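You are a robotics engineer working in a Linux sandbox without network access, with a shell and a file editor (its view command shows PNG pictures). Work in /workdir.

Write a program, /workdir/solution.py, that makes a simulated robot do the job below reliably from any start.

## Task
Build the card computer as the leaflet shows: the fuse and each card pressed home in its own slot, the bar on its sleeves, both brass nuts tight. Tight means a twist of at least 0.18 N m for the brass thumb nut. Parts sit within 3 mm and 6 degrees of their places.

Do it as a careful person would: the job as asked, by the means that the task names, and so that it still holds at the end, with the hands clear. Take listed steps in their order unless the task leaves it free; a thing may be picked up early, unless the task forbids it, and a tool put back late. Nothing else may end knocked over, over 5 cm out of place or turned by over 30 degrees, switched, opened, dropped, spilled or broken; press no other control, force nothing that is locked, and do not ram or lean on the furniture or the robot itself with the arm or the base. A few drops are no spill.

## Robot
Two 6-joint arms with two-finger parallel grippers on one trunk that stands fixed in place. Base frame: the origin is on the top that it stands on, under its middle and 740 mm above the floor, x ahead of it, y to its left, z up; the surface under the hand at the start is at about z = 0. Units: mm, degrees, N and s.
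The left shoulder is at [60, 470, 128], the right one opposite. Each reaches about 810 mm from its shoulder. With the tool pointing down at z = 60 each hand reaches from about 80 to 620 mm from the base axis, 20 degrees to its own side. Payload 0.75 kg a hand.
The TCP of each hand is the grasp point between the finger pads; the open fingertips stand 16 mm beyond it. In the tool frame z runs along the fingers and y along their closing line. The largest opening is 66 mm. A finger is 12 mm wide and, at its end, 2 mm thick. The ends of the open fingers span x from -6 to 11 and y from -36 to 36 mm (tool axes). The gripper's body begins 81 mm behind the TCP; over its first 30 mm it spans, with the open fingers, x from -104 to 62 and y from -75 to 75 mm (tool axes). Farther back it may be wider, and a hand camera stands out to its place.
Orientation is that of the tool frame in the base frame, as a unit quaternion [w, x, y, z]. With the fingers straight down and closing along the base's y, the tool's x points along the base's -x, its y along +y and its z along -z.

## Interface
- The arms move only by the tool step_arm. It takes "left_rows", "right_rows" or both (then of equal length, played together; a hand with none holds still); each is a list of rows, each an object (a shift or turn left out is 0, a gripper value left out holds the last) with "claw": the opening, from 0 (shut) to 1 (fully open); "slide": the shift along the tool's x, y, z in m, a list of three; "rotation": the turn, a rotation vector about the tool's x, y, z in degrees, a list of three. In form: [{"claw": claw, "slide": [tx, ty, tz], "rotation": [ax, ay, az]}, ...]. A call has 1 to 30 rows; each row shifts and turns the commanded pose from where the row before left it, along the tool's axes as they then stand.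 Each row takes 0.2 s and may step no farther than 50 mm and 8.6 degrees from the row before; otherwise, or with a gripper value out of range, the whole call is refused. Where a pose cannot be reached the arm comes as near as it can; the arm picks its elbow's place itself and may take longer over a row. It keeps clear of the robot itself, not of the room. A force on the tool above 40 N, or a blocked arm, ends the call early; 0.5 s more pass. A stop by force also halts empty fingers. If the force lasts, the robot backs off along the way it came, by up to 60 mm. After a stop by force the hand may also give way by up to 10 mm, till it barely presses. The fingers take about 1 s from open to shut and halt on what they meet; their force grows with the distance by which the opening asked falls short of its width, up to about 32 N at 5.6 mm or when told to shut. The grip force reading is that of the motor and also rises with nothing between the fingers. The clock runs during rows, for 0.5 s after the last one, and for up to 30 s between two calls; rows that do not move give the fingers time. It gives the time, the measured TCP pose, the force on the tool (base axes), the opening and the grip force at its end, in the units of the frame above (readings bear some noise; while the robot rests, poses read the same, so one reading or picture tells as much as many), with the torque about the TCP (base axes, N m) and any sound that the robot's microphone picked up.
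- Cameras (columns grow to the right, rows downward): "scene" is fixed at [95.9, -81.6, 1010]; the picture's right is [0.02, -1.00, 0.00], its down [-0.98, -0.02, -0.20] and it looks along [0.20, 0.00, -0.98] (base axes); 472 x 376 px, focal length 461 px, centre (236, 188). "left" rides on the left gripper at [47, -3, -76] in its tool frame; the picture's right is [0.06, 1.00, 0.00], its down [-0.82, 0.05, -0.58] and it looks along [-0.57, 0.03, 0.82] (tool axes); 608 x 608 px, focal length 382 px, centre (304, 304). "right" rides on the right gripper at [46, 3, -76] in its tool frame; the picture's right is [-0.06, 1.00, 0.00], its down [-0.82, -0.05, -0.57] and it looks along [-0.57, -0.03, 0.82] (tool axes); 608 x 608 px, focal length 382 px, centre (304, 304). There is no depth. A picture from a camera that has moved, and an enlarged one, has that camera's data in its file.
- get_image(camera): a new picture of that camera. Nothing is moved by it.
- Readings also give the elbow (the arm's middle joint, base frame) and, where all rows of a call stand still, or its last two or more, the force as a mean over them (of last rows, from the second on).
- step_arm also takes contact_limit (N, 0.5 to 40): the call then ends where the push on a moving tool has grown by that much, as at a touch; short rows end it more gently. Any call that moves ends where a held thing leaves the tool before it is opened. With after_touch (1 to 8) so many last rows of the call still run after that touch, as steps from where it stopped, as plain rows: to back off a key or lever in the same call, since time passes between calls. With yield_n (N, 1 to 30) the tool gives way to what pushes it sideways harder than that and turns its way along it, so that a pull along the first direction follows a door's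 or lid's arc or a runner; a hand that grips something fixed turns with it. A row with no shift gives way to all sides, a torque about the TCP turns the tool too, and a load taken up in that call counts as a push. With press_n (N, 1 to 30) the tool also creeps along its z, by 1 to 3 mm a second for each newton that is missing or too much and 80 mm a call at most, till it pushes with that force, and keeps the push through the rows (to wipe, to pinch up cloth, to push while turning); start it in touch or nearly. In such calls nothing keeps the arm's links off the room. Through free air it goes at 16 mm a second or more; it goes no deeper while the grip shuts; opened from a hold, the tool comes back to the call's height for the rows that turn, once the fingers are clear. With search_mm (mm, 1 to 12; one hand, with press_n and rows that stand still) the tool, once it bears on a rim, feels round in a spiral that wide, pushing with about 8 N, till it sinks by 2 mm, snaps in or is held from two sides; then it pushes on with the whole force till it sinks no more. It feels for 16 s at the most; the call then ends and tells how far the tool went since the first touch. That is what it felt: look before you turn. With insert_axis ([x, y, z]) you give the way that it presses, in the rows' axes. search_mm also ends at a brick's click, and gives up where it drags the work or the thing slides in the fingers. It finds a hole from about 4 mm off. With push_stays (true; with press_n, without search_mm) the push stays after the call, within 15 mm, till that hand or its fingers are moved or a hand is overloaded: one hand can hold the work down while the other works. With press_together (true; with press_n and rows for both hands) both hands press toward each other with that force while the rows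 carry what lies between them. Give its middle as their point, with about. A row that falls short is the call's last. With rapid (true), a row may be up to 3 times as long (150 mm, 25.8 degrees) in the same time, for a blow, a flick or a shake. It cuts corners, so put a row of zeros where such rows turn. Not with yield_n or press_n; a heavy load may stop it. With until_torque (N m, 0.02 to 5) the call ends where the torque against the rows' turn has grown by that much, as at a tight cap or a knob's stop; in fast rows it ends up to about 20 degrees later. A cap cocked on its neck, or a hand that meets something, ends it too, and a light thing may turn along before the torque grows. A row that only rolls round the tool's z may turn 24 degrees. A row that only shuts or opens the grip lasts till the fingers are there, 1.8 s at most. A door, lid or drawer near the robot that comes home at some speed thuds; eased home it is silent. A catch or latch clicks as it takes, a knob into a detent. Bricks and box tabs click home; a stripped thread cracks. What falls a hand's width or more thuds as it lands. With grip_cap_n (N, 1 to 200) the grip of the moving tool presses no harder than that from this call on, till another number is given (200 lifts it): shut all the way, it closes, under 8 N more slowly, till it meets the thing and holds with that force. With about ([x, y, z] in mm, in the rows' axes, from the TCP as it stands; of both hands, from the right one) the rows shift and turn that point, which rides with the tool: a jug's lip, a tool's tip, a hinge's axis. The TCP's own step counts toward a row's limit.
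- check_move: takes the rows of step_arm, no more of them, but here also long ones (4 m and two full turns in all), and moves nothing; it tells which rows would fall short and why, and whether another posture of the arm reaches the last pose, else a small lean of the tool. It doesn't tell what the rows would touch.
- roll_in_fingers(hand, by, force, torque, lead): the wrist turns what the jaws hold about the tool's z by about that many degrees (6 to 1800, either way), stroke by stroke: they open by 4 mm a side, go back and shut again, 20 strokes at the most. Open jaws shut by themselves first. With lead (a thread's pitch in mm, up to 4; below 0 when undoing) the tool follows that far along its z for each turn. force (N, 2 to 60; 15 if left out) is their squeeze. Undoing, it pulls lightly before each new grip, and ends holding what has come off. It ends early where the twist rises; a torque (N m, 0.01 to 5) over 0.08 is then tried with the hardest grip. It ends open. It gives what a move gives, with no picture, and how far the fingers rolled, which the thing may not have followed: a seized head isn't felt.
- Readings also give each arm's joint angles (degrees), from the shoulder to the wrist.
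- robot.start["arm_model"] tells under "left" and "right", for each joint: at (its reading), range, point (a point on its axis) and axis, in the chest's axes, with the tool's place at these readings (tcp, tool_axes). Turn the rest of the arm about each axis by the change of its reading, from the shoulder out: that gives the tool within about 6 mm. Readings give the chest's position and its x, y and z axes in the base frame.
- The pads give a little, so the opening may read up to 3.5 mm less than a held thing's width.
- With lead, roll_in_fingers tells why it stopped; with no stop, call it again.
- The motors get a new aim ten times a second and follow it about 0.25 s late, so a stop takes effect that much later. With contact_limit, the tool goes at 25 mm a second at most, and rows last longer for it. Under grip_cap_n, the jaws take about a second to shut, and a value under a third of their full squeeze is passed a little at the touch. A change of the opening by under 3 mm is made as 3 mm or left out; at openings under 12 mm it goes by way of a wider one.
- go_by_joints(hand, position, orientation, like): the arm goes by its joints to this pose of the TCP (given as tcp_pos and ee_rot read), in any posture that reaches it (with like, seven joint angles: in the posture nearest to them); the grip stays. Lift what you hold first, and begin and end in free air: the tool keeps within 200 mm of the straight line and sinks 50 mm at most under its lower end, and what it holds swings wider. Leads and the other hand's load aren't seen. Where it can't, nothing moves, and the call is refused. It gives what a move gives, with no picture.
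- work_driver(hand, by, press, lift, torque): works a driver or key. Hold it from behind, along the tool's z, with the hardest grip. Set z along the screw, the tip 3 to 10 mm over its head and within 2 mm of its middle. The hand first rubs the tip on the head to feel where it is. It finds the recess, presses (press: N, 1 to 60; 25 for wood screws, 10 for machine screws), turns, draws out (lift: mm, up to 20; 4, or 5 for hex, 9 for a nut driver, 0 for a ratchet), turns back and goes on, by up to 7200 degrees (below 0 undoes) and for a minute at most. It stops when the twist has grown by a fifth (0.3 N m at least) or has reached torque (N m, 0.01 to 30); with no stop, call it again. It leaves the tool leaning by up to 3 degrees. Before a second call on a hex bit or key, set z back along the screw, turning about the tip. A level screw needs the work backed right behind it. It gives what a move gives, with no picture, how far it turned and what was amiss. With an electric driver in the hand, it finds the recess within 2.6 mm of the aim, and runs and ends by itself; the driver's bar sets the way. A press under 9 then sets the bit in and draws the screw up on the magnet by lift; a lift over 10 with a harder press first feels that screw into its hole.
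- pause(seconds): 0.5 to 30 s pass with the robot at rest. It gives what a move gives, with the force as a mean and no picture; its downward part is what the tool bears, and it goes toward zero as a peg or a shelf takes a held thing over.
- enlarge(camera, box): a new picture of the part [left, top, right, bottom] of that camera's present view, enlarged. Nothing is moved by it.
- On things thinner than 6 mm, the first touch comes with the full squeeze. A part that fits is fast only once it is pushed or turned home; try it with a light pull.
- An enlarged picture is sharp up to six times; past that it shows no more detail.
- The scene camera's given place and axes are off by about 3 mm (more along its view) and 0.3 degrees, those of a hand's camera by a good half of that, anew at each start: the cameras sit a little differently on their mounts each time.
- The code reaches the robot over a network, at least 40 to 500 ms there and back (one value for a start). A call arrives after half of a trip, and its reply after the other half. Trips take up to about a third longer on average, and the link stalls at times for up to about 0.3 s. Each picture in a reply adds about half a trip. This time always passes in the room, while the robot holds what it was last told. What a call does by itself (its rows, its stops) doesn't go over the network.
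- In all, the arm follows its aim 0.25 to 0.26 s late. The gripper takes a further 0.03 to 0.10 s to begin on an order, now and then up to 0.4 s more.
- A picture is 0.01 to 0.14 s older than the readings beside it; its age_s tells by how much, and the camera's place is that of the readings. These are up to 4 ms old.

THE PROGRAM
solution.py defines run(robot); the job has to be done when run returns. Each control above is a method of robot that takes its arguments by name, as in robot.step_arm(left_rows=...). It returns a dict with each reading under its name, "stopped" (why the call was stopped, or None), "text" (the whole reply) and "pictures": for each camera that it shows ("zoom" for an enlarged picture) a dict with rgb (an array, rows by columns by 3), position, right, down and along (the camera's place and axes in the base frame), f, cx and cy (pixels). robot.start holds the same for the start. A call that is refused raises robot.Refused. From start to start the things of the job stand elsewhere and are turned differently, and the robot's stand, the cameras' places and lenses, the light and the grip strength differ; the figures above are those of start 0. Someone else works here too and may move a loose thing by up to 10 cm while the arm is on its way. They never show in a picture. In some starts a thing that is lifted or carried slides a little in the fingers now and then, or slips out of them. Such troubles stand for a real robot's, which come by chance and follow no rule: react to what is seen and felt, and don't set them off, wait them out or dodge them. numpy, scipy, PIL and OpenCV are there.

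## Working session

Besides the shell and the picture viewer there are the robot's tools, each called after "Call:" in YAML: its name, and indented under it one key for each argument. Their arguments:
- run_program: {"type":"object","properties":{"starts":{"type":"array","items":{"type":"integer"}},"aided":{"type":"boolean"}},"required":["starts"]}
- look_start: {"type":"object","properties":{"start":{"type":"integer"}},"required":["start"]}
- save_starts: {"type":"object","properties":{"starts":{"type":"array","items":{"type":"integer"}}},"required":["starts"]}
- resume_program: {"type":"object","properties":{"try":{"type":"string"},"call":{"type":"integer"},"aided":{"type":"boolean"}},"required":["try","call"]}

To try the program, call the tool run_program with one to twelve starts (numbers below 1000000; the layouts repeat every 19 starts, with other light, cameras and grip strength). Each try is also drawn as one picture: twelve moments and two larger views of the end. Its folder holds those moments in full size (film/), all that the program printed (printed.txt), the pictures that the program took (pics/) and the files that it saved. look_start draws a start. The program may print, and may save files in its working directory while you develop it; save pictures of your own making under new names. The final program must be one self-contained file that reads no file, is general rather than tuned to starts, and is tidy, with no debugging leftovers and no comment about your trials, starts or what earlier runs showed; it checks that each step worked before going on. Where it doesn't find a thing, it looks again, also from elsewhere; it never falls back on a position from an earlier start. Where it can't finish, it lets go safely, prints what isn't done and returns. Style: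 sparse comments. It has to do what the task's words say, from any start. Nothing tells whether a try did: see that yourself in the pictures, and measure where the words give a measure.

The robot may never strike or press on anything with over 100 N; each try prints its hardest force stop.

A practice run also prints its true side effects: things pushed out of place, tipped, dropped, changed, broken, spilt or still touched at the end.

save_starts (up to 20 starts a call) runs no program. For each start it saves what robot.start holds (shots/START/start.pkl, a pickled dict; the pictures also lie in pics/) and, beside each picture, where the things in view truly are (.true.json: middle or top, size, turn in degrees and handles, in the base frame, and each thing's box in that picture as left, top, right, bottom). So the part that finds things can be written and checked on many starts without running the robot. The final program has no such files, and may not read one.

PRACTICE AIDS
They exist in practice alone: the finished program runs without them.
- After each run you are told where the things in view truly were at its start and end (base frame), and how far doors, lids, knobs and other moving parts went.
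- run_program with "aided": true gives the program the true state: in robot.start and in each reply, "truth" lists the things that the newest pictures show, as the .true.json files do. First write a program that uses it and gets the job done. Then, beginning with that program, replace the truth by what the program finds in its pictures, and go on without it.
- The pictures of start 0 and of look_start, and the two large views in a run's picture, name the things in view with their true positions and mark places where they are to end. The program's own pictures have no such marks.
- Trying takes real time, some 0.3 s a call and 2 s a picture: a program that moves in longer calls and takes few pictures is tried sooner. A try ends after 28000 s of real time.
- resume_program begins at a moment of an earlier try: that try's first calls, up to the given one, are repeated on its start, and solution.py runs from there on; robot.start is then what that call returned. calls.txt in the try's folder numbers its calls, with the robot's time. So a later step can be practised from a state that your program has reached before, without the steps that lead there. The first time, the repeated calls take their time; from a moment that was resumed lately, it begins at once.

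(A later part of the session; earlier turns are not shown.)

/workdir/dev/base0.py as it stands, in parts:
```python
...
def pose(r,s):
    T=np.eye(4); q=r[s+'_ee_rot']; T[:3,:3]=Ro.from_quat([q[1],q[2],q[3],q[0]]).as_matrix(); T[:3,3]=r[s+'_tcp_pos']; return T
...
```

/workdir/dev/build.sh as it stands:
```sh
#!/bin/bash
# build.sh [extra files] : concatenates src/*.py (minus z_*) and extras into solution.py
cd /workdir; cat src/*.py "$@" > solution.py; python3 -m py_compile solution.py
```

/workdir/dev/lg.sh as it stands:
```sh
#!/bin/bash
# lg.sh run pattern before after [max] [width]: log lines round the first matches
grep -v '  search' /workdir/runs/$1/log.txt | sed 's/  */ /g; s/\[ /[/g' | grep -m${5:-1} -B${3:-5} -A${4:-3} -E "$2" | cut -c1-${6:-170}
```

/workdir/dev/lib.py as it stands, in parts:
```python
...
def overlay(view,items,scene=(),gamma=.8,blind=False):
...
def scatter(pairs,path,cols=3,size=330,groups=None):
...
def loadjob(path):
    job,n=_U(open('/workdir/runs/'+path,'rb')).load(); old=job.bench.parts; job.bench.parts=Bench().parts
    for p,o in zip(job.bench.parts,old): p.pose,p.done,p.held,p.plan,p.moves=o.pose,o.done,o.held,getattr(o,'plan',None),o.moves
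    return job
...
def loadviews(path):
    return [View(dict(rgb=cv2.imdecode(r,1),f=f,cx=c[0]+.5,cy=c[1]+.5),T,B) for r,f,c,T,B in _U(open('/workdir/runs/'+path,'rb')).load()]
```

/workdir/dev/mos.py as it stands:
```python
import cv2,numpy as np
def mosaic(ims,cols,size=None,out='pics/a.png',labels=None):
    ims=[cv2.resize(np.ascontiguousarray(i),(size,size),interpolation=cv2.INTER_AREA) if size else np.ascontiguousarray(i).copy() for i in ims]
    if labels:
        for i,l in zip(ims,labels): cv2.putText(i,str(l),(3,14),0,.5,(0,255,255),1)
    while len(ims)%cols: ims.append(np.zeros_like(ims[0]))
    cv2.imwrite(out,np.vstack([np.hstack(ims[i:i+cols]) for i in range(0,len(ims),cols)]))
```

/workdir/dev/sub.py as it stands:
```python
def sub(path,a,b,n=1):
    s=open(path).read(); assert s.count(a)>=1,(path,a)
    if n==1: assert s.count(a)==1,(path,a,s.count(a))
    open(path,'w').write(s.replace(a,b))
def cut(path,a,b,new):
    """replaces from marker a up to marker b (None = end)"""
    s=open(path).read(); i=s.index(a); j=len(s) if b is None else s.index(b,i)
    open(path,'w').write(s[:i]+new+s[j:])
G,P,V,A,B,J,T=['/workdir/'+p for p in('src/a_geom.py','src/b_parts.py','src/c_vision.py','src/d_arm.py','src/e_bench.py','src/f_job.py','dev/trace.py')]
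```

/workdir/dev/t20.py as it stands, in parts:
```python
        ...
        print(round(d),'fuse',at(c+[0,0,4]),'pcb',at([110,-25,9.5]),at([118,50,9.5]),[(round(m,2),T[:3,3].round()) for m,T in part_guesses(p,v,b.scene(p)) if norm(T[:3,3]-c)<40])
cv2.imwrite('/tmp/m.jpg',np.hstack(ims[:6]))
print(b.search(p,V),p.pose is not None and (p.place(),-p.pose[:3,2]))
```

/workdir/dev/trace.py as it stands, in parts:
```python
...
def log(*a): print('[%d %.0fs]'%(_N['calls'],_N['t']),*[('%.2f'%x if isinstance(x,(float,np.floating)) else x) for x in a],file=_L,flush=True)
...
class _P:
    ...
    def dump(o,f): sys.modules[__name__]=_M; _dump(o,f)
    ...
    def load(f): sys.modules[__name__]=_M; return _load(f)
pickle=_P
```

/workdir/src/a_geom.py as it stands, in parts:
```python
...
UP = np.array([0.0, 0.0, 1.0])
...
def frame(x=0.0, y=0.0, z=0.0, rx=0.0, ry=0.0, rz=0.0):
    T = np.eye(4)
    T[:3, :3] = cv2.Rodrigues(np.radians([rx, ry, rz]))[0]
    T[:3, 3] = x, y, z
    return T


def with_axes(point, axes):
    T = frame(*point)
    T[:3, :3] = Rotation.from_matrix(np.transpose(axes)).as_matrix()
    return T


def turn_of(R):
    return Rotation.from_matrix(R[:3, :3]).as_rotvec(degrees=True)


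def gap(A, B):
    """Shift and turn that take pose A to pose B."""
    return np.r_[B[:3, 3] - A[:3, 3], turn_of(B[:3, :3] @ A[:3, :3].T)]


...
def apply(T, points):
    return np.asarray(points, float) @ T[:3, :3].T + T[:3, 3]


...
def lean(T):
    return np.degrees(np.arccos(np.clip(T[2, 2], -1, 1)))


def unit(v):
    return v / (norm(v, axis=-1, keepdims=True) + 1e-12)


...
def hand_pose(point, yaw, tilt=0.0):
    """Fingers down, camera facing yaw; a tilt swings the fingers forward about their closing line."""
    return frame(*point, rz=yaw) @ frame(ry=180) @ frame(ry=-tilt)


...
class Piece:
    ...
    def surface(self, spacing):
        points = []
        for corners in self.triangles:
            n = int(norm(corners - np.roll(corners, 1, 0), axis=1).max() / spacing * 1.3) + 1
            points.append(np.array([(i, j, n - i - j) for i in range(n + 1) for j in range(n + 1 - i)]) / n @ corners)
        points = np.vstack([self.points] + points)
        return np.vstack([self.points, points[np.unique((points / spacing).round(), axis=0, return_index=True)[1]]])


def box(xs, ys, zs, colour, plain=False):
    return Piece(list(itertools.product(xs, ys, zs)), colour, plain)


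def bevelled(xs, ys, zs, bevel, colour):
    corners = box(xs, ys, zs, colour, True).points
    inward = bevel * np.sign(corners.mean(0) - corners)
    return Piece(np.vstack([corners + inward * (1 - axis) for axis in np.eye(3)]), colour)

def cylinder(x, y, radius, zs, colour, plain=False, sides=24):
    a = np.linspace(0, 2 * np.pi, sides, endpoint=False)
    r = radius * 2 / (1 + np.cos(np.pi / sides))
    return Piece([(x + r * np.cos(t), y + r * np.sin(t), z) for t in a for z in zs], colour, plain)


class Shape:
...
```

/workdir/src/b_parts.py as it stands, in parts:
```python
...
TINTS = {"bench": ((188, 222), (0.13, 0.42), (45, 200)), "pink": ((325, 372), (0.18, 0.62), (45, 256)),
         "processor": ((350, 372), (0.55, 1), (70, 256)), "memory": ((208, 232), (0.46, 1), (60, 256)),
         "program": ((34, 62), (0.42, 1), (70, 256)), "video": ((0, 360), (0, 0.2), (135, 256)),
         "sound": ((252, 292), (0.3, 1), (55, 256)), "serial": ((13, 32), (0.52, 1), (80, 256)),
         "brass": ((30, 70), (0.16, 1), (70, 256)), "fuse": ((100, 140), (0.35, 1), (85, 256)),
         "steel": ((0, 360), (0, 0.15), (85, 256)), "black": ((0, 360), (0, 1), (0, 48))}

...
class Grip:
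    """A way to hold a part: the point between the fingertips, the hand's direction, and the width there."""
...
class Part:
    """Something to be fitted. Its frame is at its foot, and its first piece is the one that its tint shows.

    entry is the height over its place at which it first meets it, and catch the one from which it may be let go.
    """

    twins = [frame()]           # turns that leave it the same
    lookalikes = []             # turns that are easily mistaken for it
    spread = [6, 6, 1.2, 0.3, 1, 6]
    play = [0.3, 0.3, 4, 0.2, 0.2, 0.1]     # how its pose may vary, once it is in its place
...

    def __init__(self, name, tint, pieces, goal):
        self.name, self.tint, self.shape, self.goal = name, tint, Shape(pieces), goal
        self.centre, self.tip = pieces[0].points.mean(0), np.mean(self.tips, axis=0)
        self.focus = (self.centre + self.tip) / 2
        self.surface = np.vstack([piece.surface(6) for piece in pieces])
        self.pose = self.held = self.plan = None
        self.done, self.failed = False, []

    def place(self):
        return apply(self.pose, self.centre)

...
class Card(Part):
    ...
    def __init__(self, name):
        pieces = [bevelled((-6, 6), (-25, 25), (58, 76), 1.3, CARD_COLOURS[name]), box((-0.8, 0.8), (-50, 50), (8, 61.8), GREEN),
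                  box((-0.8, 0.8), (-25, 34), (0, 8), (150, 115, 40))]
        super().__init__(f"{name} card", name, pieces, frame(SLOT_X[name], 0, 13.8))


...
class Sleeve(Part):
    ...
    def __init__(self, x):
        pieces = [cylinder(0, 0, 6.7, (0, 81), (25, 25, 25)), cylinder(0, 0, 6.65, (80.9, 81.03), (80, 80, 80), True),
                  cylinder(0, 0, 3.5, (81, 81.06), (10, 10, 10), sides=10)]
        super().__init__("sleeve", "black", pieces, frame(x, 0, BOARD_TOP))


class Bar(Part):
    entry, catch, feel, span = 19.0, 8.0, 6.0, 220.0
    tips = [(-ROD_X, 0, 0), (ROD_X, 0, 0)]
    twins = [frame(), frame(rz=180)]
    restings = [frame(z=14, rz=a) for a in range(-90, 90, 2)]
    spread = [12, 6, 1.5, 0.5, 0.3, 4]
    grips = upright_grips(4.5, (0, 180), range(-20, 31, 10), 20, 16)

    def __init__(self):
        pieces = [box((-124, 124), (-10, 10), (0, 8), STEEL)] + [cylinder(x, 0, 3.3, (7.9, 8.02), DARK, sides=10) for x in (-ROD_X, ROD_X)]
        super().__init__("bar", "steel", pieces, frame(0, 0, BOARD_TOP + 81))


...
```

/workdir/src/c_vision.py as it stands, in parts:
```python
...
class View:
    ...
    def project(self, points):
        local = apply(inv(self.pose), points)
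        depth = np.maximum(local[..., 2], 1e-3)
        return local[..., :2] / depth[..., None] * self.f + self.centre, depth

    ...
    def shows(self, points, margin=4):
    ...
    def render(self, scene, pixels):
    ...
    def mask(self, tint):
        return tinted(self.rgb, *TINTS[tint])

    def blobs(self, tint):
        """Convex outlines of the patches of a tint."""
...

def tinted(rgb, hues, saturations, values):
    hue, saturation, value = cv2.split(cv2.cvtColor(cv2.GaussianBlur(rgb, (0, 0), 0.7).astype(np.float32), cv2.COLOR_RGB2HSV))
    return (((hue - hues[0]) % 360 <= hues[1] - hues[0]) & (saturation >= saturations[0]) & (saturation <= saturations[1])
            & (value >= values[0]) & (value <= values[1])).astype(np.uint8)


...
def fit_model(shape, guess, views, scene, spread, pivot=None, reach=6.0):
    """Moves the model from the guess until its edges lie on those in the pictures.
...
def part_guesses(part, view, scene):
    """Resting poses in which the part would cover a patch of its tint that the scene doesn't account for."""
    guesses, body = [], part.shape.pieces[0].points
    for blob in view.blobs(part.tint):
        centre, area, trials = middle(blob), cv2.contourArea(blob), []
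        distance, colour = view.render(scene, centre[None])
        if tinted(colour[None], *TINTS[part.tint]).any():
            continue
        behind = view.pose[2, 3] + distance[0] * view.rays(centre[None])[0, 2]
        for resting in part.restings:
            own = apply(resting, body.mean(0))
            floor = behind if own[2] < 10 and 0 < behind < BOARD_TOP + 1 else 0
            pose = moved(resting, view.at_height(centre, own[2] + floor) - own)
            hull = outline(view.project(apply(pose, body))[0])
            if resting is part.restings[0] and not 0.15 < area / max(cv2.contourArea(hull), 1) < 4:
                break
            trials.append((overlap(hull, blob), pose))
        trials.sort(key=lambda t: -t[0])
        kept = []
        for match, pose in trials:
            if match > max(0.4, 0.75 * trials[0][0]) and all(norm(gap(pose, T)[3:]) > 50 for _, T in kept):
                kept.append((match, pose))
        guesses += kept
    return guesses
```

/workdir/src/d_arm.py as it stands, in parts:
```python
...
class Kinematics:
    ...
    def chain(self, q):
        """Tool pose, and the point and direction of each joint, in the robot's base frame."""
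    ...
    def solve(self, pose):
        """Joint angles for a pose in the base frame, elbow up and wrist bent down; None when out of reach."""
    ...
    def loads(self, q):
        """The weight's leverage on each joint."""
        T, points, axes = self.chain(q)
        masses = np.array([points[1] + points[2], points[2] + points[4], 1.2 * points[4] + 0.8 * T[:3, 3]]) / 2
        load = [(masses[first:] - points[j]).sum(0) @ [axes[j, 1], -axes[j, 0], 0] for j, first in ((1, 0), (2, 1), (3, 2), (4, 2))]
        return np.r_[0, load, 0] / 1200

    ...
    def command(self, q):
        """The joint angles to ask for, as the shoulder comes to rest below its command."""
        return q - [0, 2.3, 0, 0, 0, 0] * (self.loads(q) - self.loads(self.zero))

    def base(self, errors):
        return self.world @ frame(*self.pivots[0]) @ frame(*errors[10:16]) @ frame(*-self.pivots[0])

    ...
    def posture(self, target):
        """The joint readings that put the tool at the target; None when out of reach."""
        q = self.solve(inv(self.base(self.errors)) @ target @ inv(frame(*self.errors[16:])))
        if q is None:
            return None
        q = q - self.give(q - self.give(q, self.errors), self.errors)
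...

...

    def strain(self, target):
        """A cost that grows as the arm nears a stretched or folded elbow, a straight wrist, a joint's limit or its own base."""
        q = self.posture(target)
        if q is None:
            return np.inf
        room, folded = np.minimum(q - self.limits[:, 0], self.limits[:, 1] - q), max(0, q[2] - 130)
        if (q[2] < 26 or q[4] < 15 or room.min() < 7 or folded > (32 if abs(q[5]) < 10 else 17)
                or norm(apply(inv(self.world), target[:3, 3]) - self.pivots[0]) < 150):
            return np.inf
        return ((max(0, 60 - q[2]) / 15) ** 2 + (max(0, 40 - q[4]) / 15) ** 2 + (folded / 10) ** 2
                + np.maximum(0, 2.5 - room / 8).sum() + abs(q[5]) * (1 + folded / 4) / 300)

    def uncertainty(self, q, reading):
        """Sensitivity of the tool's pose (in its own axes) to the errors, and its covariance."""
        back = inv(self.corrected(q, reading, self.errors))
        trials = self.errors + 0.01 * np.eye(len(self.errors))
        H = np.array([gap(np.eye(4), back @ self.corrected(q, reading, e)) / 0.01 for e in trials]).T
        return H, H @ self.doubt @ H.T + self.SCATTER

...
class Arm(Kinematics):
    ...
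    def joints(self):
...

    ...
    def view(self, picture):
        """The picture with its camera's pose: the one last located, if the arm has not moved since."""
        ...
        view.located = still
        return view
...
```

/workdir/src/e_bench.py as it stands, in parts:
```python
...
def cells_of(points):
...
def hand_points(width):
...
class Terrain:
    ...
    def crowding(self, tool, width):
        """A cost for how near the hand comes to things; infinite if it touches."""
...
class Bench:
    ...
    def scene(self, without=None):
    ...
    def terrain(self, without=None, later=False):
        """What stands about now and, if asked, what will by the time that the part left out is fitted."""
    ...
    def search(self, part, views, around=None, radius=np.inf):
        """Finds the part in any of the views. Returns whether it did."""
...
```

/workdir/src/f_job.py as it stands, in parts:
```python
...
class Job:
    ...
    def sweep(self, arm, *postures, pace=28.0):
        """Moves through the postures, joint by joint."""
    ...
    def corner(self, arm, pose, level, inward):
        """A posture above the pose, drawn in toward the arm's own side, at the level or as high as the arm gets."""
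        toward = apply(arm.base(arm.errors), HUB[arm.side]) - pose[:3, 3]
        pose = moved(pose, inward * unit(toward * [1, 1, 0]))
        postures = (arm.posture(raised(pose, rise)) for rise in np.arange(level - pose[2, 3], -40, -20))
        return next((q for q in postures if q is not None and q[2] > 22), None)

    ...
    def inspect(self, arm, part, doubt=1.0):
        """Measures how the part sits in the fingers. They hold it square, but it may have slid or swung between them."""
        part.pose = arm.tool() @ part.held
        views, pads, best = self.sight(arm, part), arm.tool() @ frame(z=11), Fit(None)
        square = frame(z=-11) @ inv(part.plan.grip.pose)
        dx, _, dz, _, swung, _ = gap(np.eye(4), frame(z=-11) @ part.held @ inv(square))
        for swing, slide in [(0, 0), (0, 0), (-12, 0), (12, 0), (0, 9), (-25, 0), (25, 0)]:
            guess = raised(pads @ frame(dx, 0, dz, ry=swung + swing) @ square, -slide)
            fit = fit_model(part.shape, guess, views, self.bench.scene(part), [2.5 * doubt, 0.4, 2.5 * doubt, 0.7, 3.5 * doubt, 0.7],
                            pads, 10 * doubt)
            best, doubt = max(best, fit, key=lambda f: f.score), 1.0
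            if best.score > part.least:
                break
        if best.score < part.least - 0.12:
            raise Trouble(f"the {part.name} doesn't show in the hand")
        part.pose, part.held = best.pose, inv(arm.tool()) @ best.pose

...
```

```bash
cd /workdir/dev; cat > e18.py <<'E'
def run(robot):
  try:
    job=Job(robot); arm=job.arms[0]; rng=np.random.default_rng(0); D=[]
    job.sweep(job.arms[1],job.arms[1].solve(hand_pose((190,400,290),-50,0)))
    job.sweep(arm,arm.solve(hand_pose((220,-280,120),50,0))); q0=arm.solve(arm.aim)
    while len(D)<700:
        r,b=rng.uniform(90,250),np.radians(rng.uniform(-10,110)); P=(60+r*np.cos(b),-470+r*np.sin(b),rng.choice([18,18,60,100,160]))
        T=hand_pose(P,rng.uniform(-180,180),rng.choice([0,rng.uniform(-55,55),rng.uniform(-55,55)])); q=arm.solve(T)
        if q is None or (q<arm.limits[:,0]+7).any() or (q>arm.limits[:,1]-7).any() or q[4]<15 or q[2]<122: continue
        via=q0.copy(); via[[0,5]]=q[[0,5]]
        Ts=[arm.aim]+[arm.chain(k)[0] for k in list(np.linspace(q0,via,8))[1:]+list(np.linspace(via,q,8))[1:]]
        t=robot.check_move(right_rows=[{"slide":(s[:3,3]/1000).tolist(),"rotation":turn_of(s).tolist()} for s in [inv(a)@b for a,b in zip(Ts,Ts[1:])]])['text']
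        D.append((q,T,arm.chain(q)[1],t))
    pickle.dump(D,open('D.pkl','wb'))
  except Exception: log(traceback.format_exc()[-600:])
E
cd ..; dev/build.sh dev/trace.py dev/e18.py
```

```text
(no output)
```

Call:
run_program:
  starts: [42]

```text
start 42: the program ran to its end; ended at 76 s after 702 calls; force stops 0; side effects: none; picture: runs/041_start42/film.png
truly, at the start (base frame, mm): holding bar middle [291.0, -296.0, 18.0], turned -93.0 degrees; spacer sleeve middle [399.0, 63.0, 46.0], turned 92.0 degrees; spacer sleeve middle [401.0, 18.0, 46.0], turned 92.0 degrees; processor card middle [286.0, 27.0, 44.0], turned -90.0 degrees; memory card middle [190.0, 26.0, 44.0], turned -90.0 degrees; program card middle [350.0, 27.0, 44.0], turned -90.0 degrees; video card middle [222.0, 26.0, 44.0], turned -90.0 degrees; sound card middle [318.0, 27.0, 44.0], turned -90.0 degrees; serial card middle [254.0, 26.0, 44.0], turned -90.0 degrees; green blade fuse middle [96.0, -46.0, 4.0], turned 127.0 degrees; brass thumb nut middle [82.0, -187.0, 7.0], turned -146.0 degrees; brass thumb nut middle [141.0, -370.0, 7.0], turned 73.0 degrees; red scrap tray middle [355.0, 432.0, 14.0], turned -90.0 degrees; black thumb nut middle [285.0, 321.0, 79.0], turned -90.0 degrees; power supply leaflet middle [564.0, 312.0, 133.0], turned -90.0 degrees; pink bar rest middle [291.0, -296.0, 7.0], turned -93.0 degrees
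truly, at the end (base frame, mm): holding bar middle [291.0, -296.0, 18.0], turned -93.0 degrees; spacer sleeve middle [399.0, 63.0, 46.0], turned 92.0 degrees; spacer sleeve middle [401.0, 18.0, 46.0], turned 92.0 degrees; processor card middle [286.0, 27.0, 44.0], turned -90.0 degrees; memory card middle [190.0, 26.0, 44.0], turned -90.0 degrees; program card middle [350.0, 27.0, 44.0], turned -90.0 degrees; video card middle [222.0, 26.0, 44.0], turned -90.0 degrees; sound card middle [318.0, 27.0, 44.0], turned -90.0 degrees; serial card middle [254.0, 26.0, 44.0], turned -90.0 degrees; green blade fuse middle [96.0, -46.0, 4.0], turned 127.0 degrees; brass thumb nut middle [82.0, -187.0, 7.0], turned -146.0 degrees; brass thumb nut middle [141.0, -370.0, 7.0], turned 73.0 degrees; pink bar rest middle [291.0, -296.0, 7.0], turned -93.0 degrees; black thumb nut middle [285.0, 321.0, 79.0], turned -90.0 degrees; burnt regulator module middle [240.0, 412.0, 29.0], turned -90.0 degrees; pink module holder middle [235.0, 415.0, 11.0], turned -90.0 degrees
```

```bash
cd /workdir/dev; cat > t23.py <<'E'
from lib import *
import re,collections as C
D=pickle.load(open('/workdir/runs/041_start42/D.pkl','rb'))
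print(C.Counter(re.sub(r'[\d.]+','#',t)[-110:] for *_,t in D).most_common(6))
bad=np.array(['short' in t for *_,t in D]); Q=np.array([d[0] for d in D])
H=np.vstack([g[::3] for g in hand_points(66)])
def seg(P,a,b):
    t=np.clip((P-a)@(b-a)/((b-a)@(b-a)),0,1); return norm(P-a-t[:,None]*(b-a),axis=1).min()
F=[]
for q,T,pts,t in D:
    P=apply(T,H); r=norm(P[:,:2]-[60,-470],axis=1)
    F.append([seg(P,pts[1],pts[2]),seg(P,np.array([60,-470,0]),np.array([60,-470,128]))]+[np.r_[r[P[:,2]<h],300].min() for h in (30,60,90,120,160)]+[-q[2],norm(T[:3,3]-pts[0])])
F=np.array(F)
for k,n in enumerate(['upper','axis','r30','r60','r90','r120','r160','q3','tcp']):
    best=min((((F[:,k]<th)!=bad).sum(),th) for th in np.sort(F[:,k])); print(n,best,'bad max',F[bad,k].max().round(),'ok min',F[~bad,k].min().round())
print(bad.sum())
scatter([('upper v axis',F[:,0],F[:,1]),('q3 v axis',Q[:,2]-120,F[:,1]),('upper r60',F[:,0],F[:,3])],'/tmp/m.jpg',size=420,groups=bad*2)
E
python3 t23.py
```

```text
[('every row is in reach', 475), ("rm would meet the robot's body; short by # mm and # degrees; no clear posture reaches the last pose from here)", 144), ('sture reaches the last pose from here; it does with the tool turned by [-#, #, #] degrees about the base axes)', 29), ('ture reaches the last pose from here; it does with the tool turned by [-#, -#, #] degrees about the base axes)', 19), ('ture reaches the last pose from here; it does with the tool turned by [-#, #, -#] degrees about the base axes)', 13), ('ure reaches the last pose from here; it does with the tool turned by [-#, -#, -#] degrees about the base axes)', 12)]
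upper (np.int64(91), np.float64(76.35904833311338)) bad max 134.0 ok min 38.0
axis (np.int64(80), np.float64(76.6780723875618)) bad max 115.0 ok min 38.0
r30 (np.int64(114), np.float64(127.93390782930038)) bad max 300.0 ok min 99.0
r60 (np.int64(53), np.float64(115.81438084729562)) bad max 300.0 ok min 99.0
r90 (np.int64(28), np.float64(106.0570571784773)) bad max 146.0 ok min 80.0
r120 (np.int64(35), np.float64(96.86682115035575)) bad max 115.0 ok min 57.0
r160 (np.int64(82), np.float64(71.77487210214238)) bad max 115.0 ok min 32.0
q3 (np.int64(89), np.float64(-153.7312722077089)) bad max -135.0 ok min -169.0
tcp (np.int64(127), np.float64(152.24400387941512)) bad max 222.0 ok min 100.0
225
```

View /tmp/m.jpg

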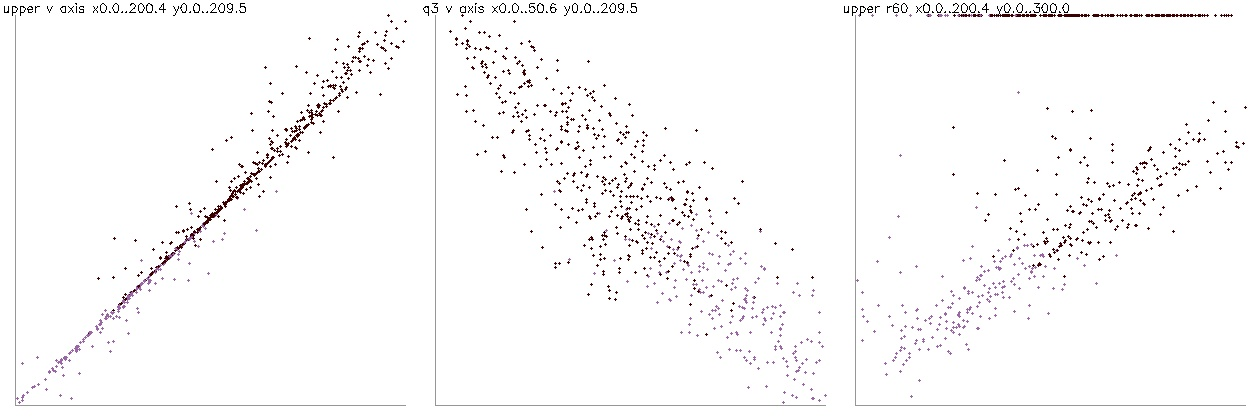

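```bash
cd /workdir/dev; cat > t23.py <<'E'
from lib import *
from scipy.optimize import minimize
D=pickle.load(open('/workdir/runs/041_start42/D.pkl','rb'))
bad=np.array(['short' in t for *_,t in D]); Q=np.array([d[0] for d in D]); Ts=np.array([d[1] for d in D]); rng=np.random.default_rng(1)
def clear(p):
    out=[]
    for x,y,z,r in p[1:].reshape(-1,4):
        for s in (-1,1): out.append(norm(Ts[:,:3]@np.array([x,s*y,z,1])-[60,-470,p[0]],axis=1)-r)
    return np.min(out,0)
def loss(p): return np.logaddexp(0,np.where(bad,1,-1)*clear(p)/2).sum()
for n in (1,2,3):
    best=min((minimize(loss,np.r_[30,np.ravel([[rng.normal()*30,rng.uniform(0,30),rng.uniform(-130,0),rng.uniform(120,170)] for _ in range(n)])]) for _ in range(12)),key=lambda r:r.fun)
    c=clear(best.x); print(n,round(best.fun),best.x.round(),((c<0)!=bad).sum(),np.sort(c[bad])[-5:].round(),np.sort(c[~bad])[:5].round())
E
time python3 t23.py
```

```text
1 101 [ 41.  -4.  29. -51. 153.] 23 [ 9. 10. 23. 28. 28.] [-17.  -8.  -7.  -6.  -5.]
2 62 [  31.  -11.   16. -102.  176.   -1.   37.  -27.  140.] 23 [ 3.  4.  4.  5. 15.] [-15. -10.  -9.  -5.  -4.]
3 47 [  36.   -2.   36.  -56.  150.    9.   47.   12.  106.  -72.    0. -119.  143.] 15 [3. 5. 6. 6. 9.] [-8. -6. -5. -3. -3.]
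real	0m9.799s
user	0m9.777s
sys	0m0.068s
```

```bash
cd /workdir/dev; for r in 027_start2 035_start4; do ./lg.sh $r "left the tool" 6 0 1 170; done; python3 - <<'E'
import re,glob,numpy as np
for lg in sorted(glob.glob('/workdir/runs/039_start*/log.txt')):
    out=[];k=0
    for l in open(lg):
        if 'FETCH' in l: name=l.split()[3][:3]; k=0
        m=re.search(r'\[(\d+) .*inspect f\d+ (\S+).*held moved \[(.*?)\]',l)
        if m:
            v=np.array(m[3].split(),float); k+=1
            if np.linalg.norm(v[:3])>3.2 or abs(v[4])>3.5: out.append('%s%d@%s:%s'%(name,k,m[1],v[[0,2,4]]))
    print(lg.split('/')[-2][4:],*out)
E
```

```text
[628 1088s] roll -300 q6 -150.00 aim -150.28 [112.2 -1. 126.9] F [2.2 2.5 0. ] Tz 0.03 33.80 None
[629 1090s] claw 0 22.30 30.80
[632 1090s] fit f002 0.72 102 2 at [112.1 0.1 102.5 -0.1 0.1 -0. ]
[633 1098s] roll 300.00 q6 149.40 aim 149.71 [112. 0.4 126.8] F [2.2 3. -0.8] Tz 0.04 22.30 None
[635 1103s] roll -300 q6 -149.80 aim -150.28 [113. -0.7 129. ] F [2.5 2.6 0.6] Tz -0.02 34.30 None
[636 1105s] claw 0 23.70 30.60
[637 1109s] STOP stopped in row 18 (right hand): the held thing left the tool; the commanded pose is now the measured one
[1077 1594s] inspect f040 0.94 114 2 held moved [0.4 -0. -1.6 -0.4 -11.7 -0.1] at [-1. -0.5 127. -1.4 -10.6 -0.1]
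[1079 1599s] settle True 2 [-0.2 -0.5 0.6 -0. 0. -0.1]
[1081 1599s] inspect f041 0.95 111 2 held moved [-0. -0. 0.1 -0. -0.2 -0.1] at [0.2 0.5 119.8 0.1 -0.2 0.2]
[1100 1619s] lower 19 [0.6 0.6 -14.3 1.1 -0.4 0.6] left 15.6 F 129/2 124/2 123/0 122/1 122/8 121/8 121/6 121/10 121/11 120/12 119/9 119/9 118/13 118/12 118/12 118/12 118/
[1104 1623s] lift 4 [-2.1 1.1 18.4 -1.2 1.1 0.8]
[1106 1623s] inspect f042 0.86 110 2 held moved [0.8 -0.1 -0.9 -1.2 -15.5 -0.5] at [-2.7 0.1 124.2 -0.9 -14. 0.2]
[1107 1625s] STOP stopped in row 5 (right hand): the held thing left the tool; the commanded pose is now the measured one
start38 pro1@460:[ 2.  -2.8 -0. ] sle1@741:[-1.   3.7 -0.9]
start42
start44
start46 sle1@684:[-1.8  3.2 -0.6]
start48 pro1@456:[-2.2  4.2  0.2]
start49
start50 fus1@538:[ 0.2  0.4 -4.4] sle1@690:[-2.2  2.4 -0.6] nut1@992:[-3.1  0.8  0.6]
start51 sle1@845:[-2.6  4.6  0.4]
start52 sle1@666:[-1.8  3.  -1. ]
start53
start54 pro1@320:[ 2.1 -2.9 -0.2] fus2@560:[ 0.   3.4 12.1]
start55 pro3@529:[ 0.1 -2.1  5.7]
```

```bash
cd /workdir/dev; awk '$2==1 && $1>845 && $1<915 {printf "%s | %.0f %.0f %.0f %.0f %.0f %.0f | %.0f %.0f %.0f\n",$1,$10,$11,$12,$13,$14,$15,$22,$23,$24}' ../runs/039_start44/joints.txt; python3 - <<'E'
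import glob,numpy as np
for f in sorted(glob.glob('/workdir/runs/039_start*/joints.txt')):
    J=np.loadtxt(f); print(f.split('/')[-2][4:],[ (int(J[i,0]),int(J[i,1]),int(J[i,13])) for i in np.argsort(J[:,13])[:2]],'max q5',J[:,13].max().round())
E
```

```text
847 | 82 -7 100 -9 67 23 | -203 176 231
880 | 82 -7 100 -9 67 23 | -203 175 230
881 | 82 -7 99 -9 68 22 | -203 175 237
882 | 82 -7 97 -9 70 22 | -203 175 248
883 | 82 -7 95 -8 72 22 | -203 176 257
887 | 81 -7 89 -8 78 21 | -203 177 292
888 | 29 -37 110 2 110 -22 | -156 490 290
start38 [(654, 0, 24), (653, 0, 24)] max q5 122.0
start42 [(310, 0, 39), (309, 0, 39)] max q5 121.0
start44 [(813, 1, 31), (811, 1, 32)] max q5 125.0
start46 [(605, 0, 26), (604, 0, 26)] max q5 121.0
start48 [(748, 1, 37), (747, 1, 37)] max q5 120.0
start49 [(54, 1, 60), (76, 0, 68)] max q5 122.0
start50 [(677, 0, 33), (675, 0, 33)] max q5 113.0
start51 [(122, 1, 22), (123, 1, 23)] max q5 118.0
start52 [(763, 1, 36), (761, 1, 37)] max q5 117.0
start53 [(535, 1, 24), (533, 1, 24)] max q5 123.0
start54 [(568, 0, 26), (569, 0, 26)] max q5 112.0
start55 [(161, 1, 17), (163, 1, 18)] max q5 121.0
```

```bash
cd /workdir/dev; cat > /tmp/ed5.py <<'E'
from sub import *
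cut(A,"    def strain(self, target):","    def uncertainty",'''    def strain(self, target):
        """A cost that grows as the arm nears a stretched elbow, a straight wrist, a joint's limit or its own base."""
        q = self.posture(target)
        if q is None:
            return np.inf
        room = np.minimum(q - self.limits[:, 0], self.limits[:, 1] - q)
        foot = apply(inv(self.chain(q)[0]), self.pivots[0] * [1, 1, 0] + 31 * UP)
        clear = min(norm(np.abs(foot - [-11, 0, -102]) - [0, 16, 0]) - 176, norm(np.abs(foot - [0, 0, -27]) - [0, 37, 0]) - 140)
        if q[2] < 26 or q[4] < 15 or room.min() < 7 or clear < 5:
            return np.inf
        return (np.square(np.maximum(0, [4 - q[2] / 15, 2.7 - q[4] / 15, 3 - clear / 15])).sum()
                + np.maximum(0, 2.5 - room / 8).sum() + abs(q[5]) / 300)

''')
sub(A,"return q - [0, 2.3, 0, 0, 0, 0] * (self.loads(q) - self.loads(self.zero))","return np.clip(q - [0, 2.3, 0, 0, 0, 0] * (self.loads(q) - self.loads(self.zero)), *(self.limits + [3, -3]).T)")
sub(J,"if q is not None and q[2] > 22), None)","if q is not None and q[2] > 22 and q[4] > 10), None)")
sub(P,'''[cylinder(0, 0, 6.7, (0, 81), (25, 25, 25)), cylinder(0, 0, 6.65, (80.9, 81.03), (80, 80, 80), True),
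                  cylinder(0, 0, 3.5, (81, 81.06), (10, 10, 10), sides=10)]''','''[cylinder(0, 0, 6.85, (0, 81), (25, 25, 25)), cylinder(0, 0, 6.8, (80.9, 81.03), (80, 80, 80), True),
                  cylinder(0, 0, 3.65, (-0.06, 81.06), (10, 10, 10), sides=10)]''')
sub(P,"entry, catch, feel, span = 19.0, 8.0, 6.0, 220.0","entry, catch, feel, span = 19.0, 3.0, 6.0, 220.0")
sub(J,"[2.5 * doubt, 0.4, 2.5 * doubt, 0.7, 3.5 * doubt, 0.7]","[2.5 * doubt, 0.4, 2.5 * doubt, 0.5, 3.5 * doubt, 0.6]")
sub(J,"        if best.score < part.least - 0.12:\n","        if best.score < 0.4:\n")
E
PYTHONPATH=. python3 /tmp/ed5.py; cat > t24.py <<'E'
from lib import *
job=loadjob('039_start42/job_i11.pkl'); p=job.bench.parts[11]; arm=job.arms[0]; ter=job.bench.terrain(p); print(p.place())
for t in range(-60,1,10):
    print(t,[(yaw,round(arm.strain(T),1),ter.crowding(T,40)) for yaw in range(0,360,15) for T in [p.pose@Grip((0,0,9),yaw,t).pose] if arm.strain(T)<np.inf])
E
python3 t24.py | sed 's/np.float64//g'
```

```text
[-149.34 -222.31    8.67]
-60 [(15, (6.6), inf), (30, (3.3), inf), (45, (1.4), inf), (60, (2.6), inf), (75, (5.0), inf)]
-50 [(30, (4.3), inf), (45, (2.1), inf), (60, (3.5), inf), (75, (6.3), inf)]
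-40 [(30, (5.6), 2.0), (45, (3.0), 2.0), (60, (4.8), inf)]
-30 [(45, (4.3), 0.0), (60, (6.5), 8.0)]
-20 [(45, (6.0), 0.0)]
-10 []
0 []
```

```bash
cd /workdir/dev; cat > /tmp/ed6.py <<'E'
from sub import *
sub(G,'''        return np.vstack([self.points, points[np.unique((points / spacing).round(), axis=0, return_index=True)[1]]])
''','''        return np.vstack([self.points, points[np.unique((points / spacing).round(), axis=0, return_index=True)[1]]])

    def speckle(self, count):
        """Points strewn evenly over the surface, and the normals there."""
        a, b, c = self.triangles.transpose(1, 0, 2)
        normals, random = np.cross(b - a, c - a), np.random.default_rng(0)
        normals *= np.sign(((a - self.points.mean(0)) * normals).sum(1))[:, None]
        share = np.cumsum(norm(normals, axis=1))
        chosen = np.searchsorted(share, (np.arange(count) + 0.5) / count * share[-1])
        return (random.dirichlet([1, 1, 1], count)[:, None] @ self.triangles[chosen])[:, 0], unit(normals[chosen])
''')
sub(P,'''"steel": ((0, 360), (0, 0.15), (85, 256)), "black": ((0, 360), (0, 1), (0, 48))}''','''"steel": ((0, 360), (0, 0.15), (85, 256)), "black": ((0, 360), (0, 1), (0, 48)), "green": ((115, 172), (0.25, 1), (20, 190))}''')
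s=open(V).read()
s+='''

class Evidence:
    """How far each pixel of a view speaks for each of a part's tints, given what the known scene explains or hides."""

    STRIDE = 4

    def __init__(self, view, scene, tints):
        columns, rows = np.meshgrid(*[np.arange(self.STRIDE / 2, size, self.STRIDE) for size in view.size])
        pixels = np.c_[columns.ravel(), rows.ravel()]
        rays = view.rays(pixels)
        distance, colour = view.render(scene, pixels)
        distance = np.minimum(distance, view.pose[2, 3] / np.maximum(-rays[:, 2], 1e-3)) * view.shows(view.pose[:3, 3] + 400 * rays, 0)
        self.view, self.free, self.gains = view, distance.reshape(rows.shape), []
        for tint in tints:
            usual = cv2.dilate(tinted(colour.reshape(*rows.shape, 3), *TINTS[tint], blur=0.1), np.ones((2, 2)))
            usual = cv2.resize(usual, tuple(view.size), interpolation=cv2.INTER_NEAREST)
            gain = np.where(view.mask(tint), np.where(usual, 0.1, 1.0), np.where(view.mask("black"), -0.3, -1.0))
            self.gains.append(cv2.GaussianBlur(gain, (0, 0), 1.0))

    def votes(self, points, piece=0, normals=None):
        """The votes of points on a piece, each by the area that it shows."""
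        pixels, depth = self.view.project(points)
        sight = self.view.pose[:3, 3] - points
        u, v = np.moveaxis(np.clip(pixels + 0.5, 0, self.view.size - 1).astype(int), -1, 0)
        seen = (np.abs(pixels - self.view.size / 2) < self.view.size / 2).all(-1)
        seen &= norm(sight, axis=-1) < self.free[v // self.STRIDE, u // self.STRIDE] + 3
        return self.gains[piece][v, u] * seen * (1 if normals is None else np.maximum((normals * unit(sight)).sum(-1), 0))


def fallen_guesses(part, evidence, places, odds):
    """Poses in any attitude that agree best with the tints in all views, from places for the part's middle and their prior odds."""
    random = np.random.default_rng(0)
    speckles = [piece.speckle(50) for piece in part.shape.pieces[:len(part.tints)]]

    def ranked(turns, middles):
        score = sum(e.votes((points - part.centre) @ turns.transpose(0, 2, 1) + middles[:, None], k, normals @ turns.transpose(0, 2, 1)).mean(1)
                    for e in evidence for k, (points, normals) in enumerate(speckles))
        order = np.argsort(-score)
        return turns[order], middles[order], score[order]

    votes, guesses = odds + sum(e.votes(places) for e in evidence), []
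    for _ in range(8):
        seed = places[votes.argmax()]
        votes[norm(places - seed, axis=1) < 14] = -np.inf
        turns, middles, score = ranked(Rotation.random(1500, random).as_matrix(), seed + random.normal(0, 2, (1500, 3)))
        for size in np.geomspace(14, 1.5, 9):
            jolt = random.normal(0, size, (400, 6)) * (np.arange(400) >= 20)[:, None] * (random.random((400, 6)) < 0.6)
            turns, middles = np.tile(turns[:20], (20, 1, 1)), np.tile(middles[:20], (20, 1))
            middles = middles + (turns @ (jolt[:, :3] * part.extent)[..., None])[..., 0]
            turns, middles, score = ranked(turns @ Rotation.from_rotvec(jolt[:, 3:], degrees=True).as_matrix(), middles)
        guesses.append((score[0], with_axes(middles[0], turns[0].T) @ frame(*-part.centre)))
    return sorted(guesses, key=lambda guess: -guess[0])
'''
open(V,'w').write(s)
sub(V,'''def tinted(rgb, hues, saturations, values):
    hue, saturation, value = cv2.split(cv2.cvtColor(cv2.GaussianBlur(rgb, (0, 0), 0.7)''','''def tinted(rgb, hues, saturations, values, blur=0.7):
    hue, saturation, value = cv2.split(cv2.cvtColor(cv2.GaussianBlur(rgb, (0, 0), blur)''')
sub(V,"view.blobs(part.tint)","view.blobs(part.tints[0])")
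sub(V,"TINTS[part.tint]","TINTS[part.tints[0]]")
sub(P,'''    def __init__(self, name, tint, pieces, goal):
        self.name, self.tint, self.shape, self.goal = name, tint, Shape(pieces), goal
''','''    def __init__(self, name, tints, pieces, goal):
        self.name, self.tints, self.shape, self.goal = name, tints, Shape(pieces), goal
        self.extent = 0.15 + np.ptp(pieces[0].points, axis=0) / 150
''')
sub(P,'its first piece is the one that its tint shows','its first pieces are those that its tints show')
sub(P,'f"{name} card", name,','f"{name} card", [name, "green"],')
for n,t in (('fuse','fuse'),('sleeve','black'),('bar','steel'),('nut','brass')): sub(P,'__init__("%s", "%s",'%(n,t),'__init__("%s", ["%s"],'%(n,t))
E
PYTHONPATH=. python3 /tmp/ed6.py; cat > t25.py <<'E'
from lib import *
job=loadjob('039_start49/job_i1.pkl'); b=job.bench; p=b.parts[1]
for n in (2,3):
    V=loadviews(f'039_start49/views{n}.pkl'); t=time.time()
    E=[Evidence(v,b.scene(p),p.tints) for v in V]; t1=time.time()-t
    P=np.mgrid[-300:250:6,-330:480:6,4:110:6].reshape(3,-1).T.astype(float); P=P[b.ground[tuple(cells_of(P).T)]<40]
    G=fallen_guesses(p,E,P,-norm(P[:,:2]-[48,0],axis=1)/150); print(t1,time.time()-t,[(round(s,2),apply(T,p.centre).round(),round(lean(T))) for s,T in G[:4]])
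T=G[0][1]; c=apply(T,p.centre); ims=[]
for v in V:
    if v.shows(c[None]).any():
        f=fit_model(p.shape,T,[v],b.scene(p),[3,3,3,4,4,4],T@frame(*p.centre),6); print(round(f.score,2),f.count,gap(T,f.pose).round(),end=';')
        px,d=v.project(apply(T,p.focus)); ims.append(cv2.resize(cv2.getRectSubPix(overlay(v,[(p.shape,T)],b.scene(p)),(150,150),tuple(map(float,px))),(300,300)))
cv2.imwrite('/tmp/m.jpg',np.vstack([np.hstack(ims[:4]),np.hstack(ims[4:8])]))
E
python3 t25.py | sed 's/np.float64//g; s/array//g'
```

```text
2.714810371398926 9.586337327957153 [((0.05), ([ 45., -37.,   1.]), 13), ((0.02), ([ 26.,  57., -14.]), 46), ((0.0), ([ 37., -16.,  92.]), 136), ((-0.02), ([ 36., -16.,  92.]), 137)]
2.780400276184082 9.681740522384644 [((0.09), ([65., 20.,  4.]), 42), ((0.08), ([50., 42., -2.]), 24), ((0.07), ([65., 24., -3.]), 63), ((0.02), ([43., 37., 11.]), 8)]
0.0 0 [0. 0. 0. 0. 0. 0.];0.0 0 [0. 0. 0. 0. 0. 0.];0.0 0 [0. 0. 0. 0. 0. 0.];0.0 0 [0. 0. 0. 0. 0. 0.];0.0 0 [0. 0. 0. 0. 0. 0.];0.0 0 [0. 0. 0. 0. 0. 0.];0.0 0 [0. 0. 0. 0. 0. 0.];0.0 0 [0. 0. 0. 0. 0. 0.];0.0 0 [0. 0. 0. 0. 0. 0.];0.0 0 [0. 0. 0. 0. 0. 0.];0.0 0 [0. 0. 0. 0. 0. 0.];0.23 22 [ 4.  1. -1.  1. -1.  0.];0.0 0 [0. 0. 0. 0. 0. 0.];
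```

View /tmp/m.jpg

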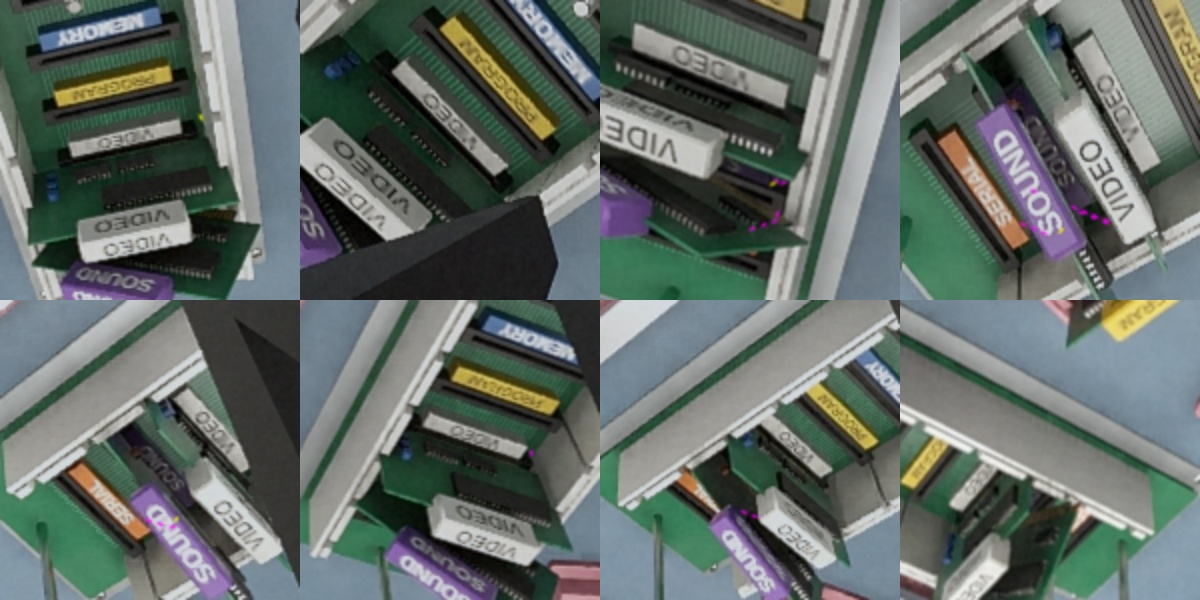

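```bash
cd /workdir/dev; cat > /tmp/ed7.py <<'E'
from sub import *
sub(V,'''            gain = np.where(view.mask(tint), np.where(usual, 0.1, 1.0), np.where(view.mask("black"), -0.3, -1.0))
''','''            shown = cv2.morphologyEx(view.mask(tint), cv2.MORPH_CLOSE, np.ones((7, 7)))
            gain = np.where(shown, np.where(usual, 0.15, 1.0), np.where(view.mask("black"), -0.1, -0.7))
''')
E
PYTHONPATH=. python3 /tmp/ed7.py; cat >> t25.py <<'E'
print()
for k,(pt,nn) in enumerate([q.speckle(200) for q in p.shape.pieces[:2]]): print([round(float(e.votes(apply(T,pt),k,nn@T[:3,:3].T).mean()),2) for e in E])
ims=[]
for e in E:
    v=e.view
    if v.shows(c[None]).any():
        px=tuple(map(float,v.project(apply(T,p.focus))[0])); cr=lambda im:cv2.resize(cv2.getRectSubPix(im,(150,150),px),(200,200))
        ims.append(np.vstack([cr(overlay(v,[(p.shape,T)],b.scene(p)))]+[cr(cv2.cvtColor(np.uint8(127+127*g),cv2.COLOR_GRAY2BGR)) for g in e.gains]))
cv2.imwrite('/tmp/m.jpg',np.hstack(ims[:6]))
E
python3 t25.py | sed 's/np.float64//g; s/array//g'
```

```text
2.884046792984009 9.828568458557129 [((0.57), ([ 37., -16.,  93.]), 137), ((0.56), ([ 36., -16.,  93.]), 138), ((0.56), ([ 37., -23.,  86.]), 48), ((0.53), ([ 31., -19.,  89.]), 41)]
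2.743708610534668 9.727948665618896 [((0.68), ([ 37., -13.,  94.]), 144), ((0.57), ([ 37., -19.,  93.]), 40), ((0.57), ([ 37., -23.,  90.]), 39), ((0.56), ([ 35.,  -4., 103.]), 43)]
0.13 111 [ 2.  5.  1. -2.  4. -5.];0.47 15 [ 4. -0.  4.  1.  1. -1.];0.24 41 [-3. -7. -5.  6. -4.  4.];0.56 104 [ 6. -3. -0.  2.  4.  1.];0.25 95 [ 3. -4.  4.  2.  5. -1.];0.15 93 [-3. -1. -2.  1. -4.  3.];0.33 54 [-3.  6. -0. -4. -2. -2.];0.24 41 [ 1. -1. -0.  0.  0.  2.];0.33 18 [ 2. -6.  4.  2.  2.  3.];0.0 0 [0. 0. 0. 0. 0. 0.];0.0 0 [0. 0. 0. 0. 0. 0.];
[0.13, 0.11, 0.12, 0.09, 0.1, 0.09, 0.03, 0.03, 0.04, 0.04, 0.0, 0.0, 0.02]
[-0.11, -0.05, -0.01, -0.09, -0.05, -0.05, -0.01, -0.04, -0.03, -0.01, 0.0, 0.0, -0.02]
```

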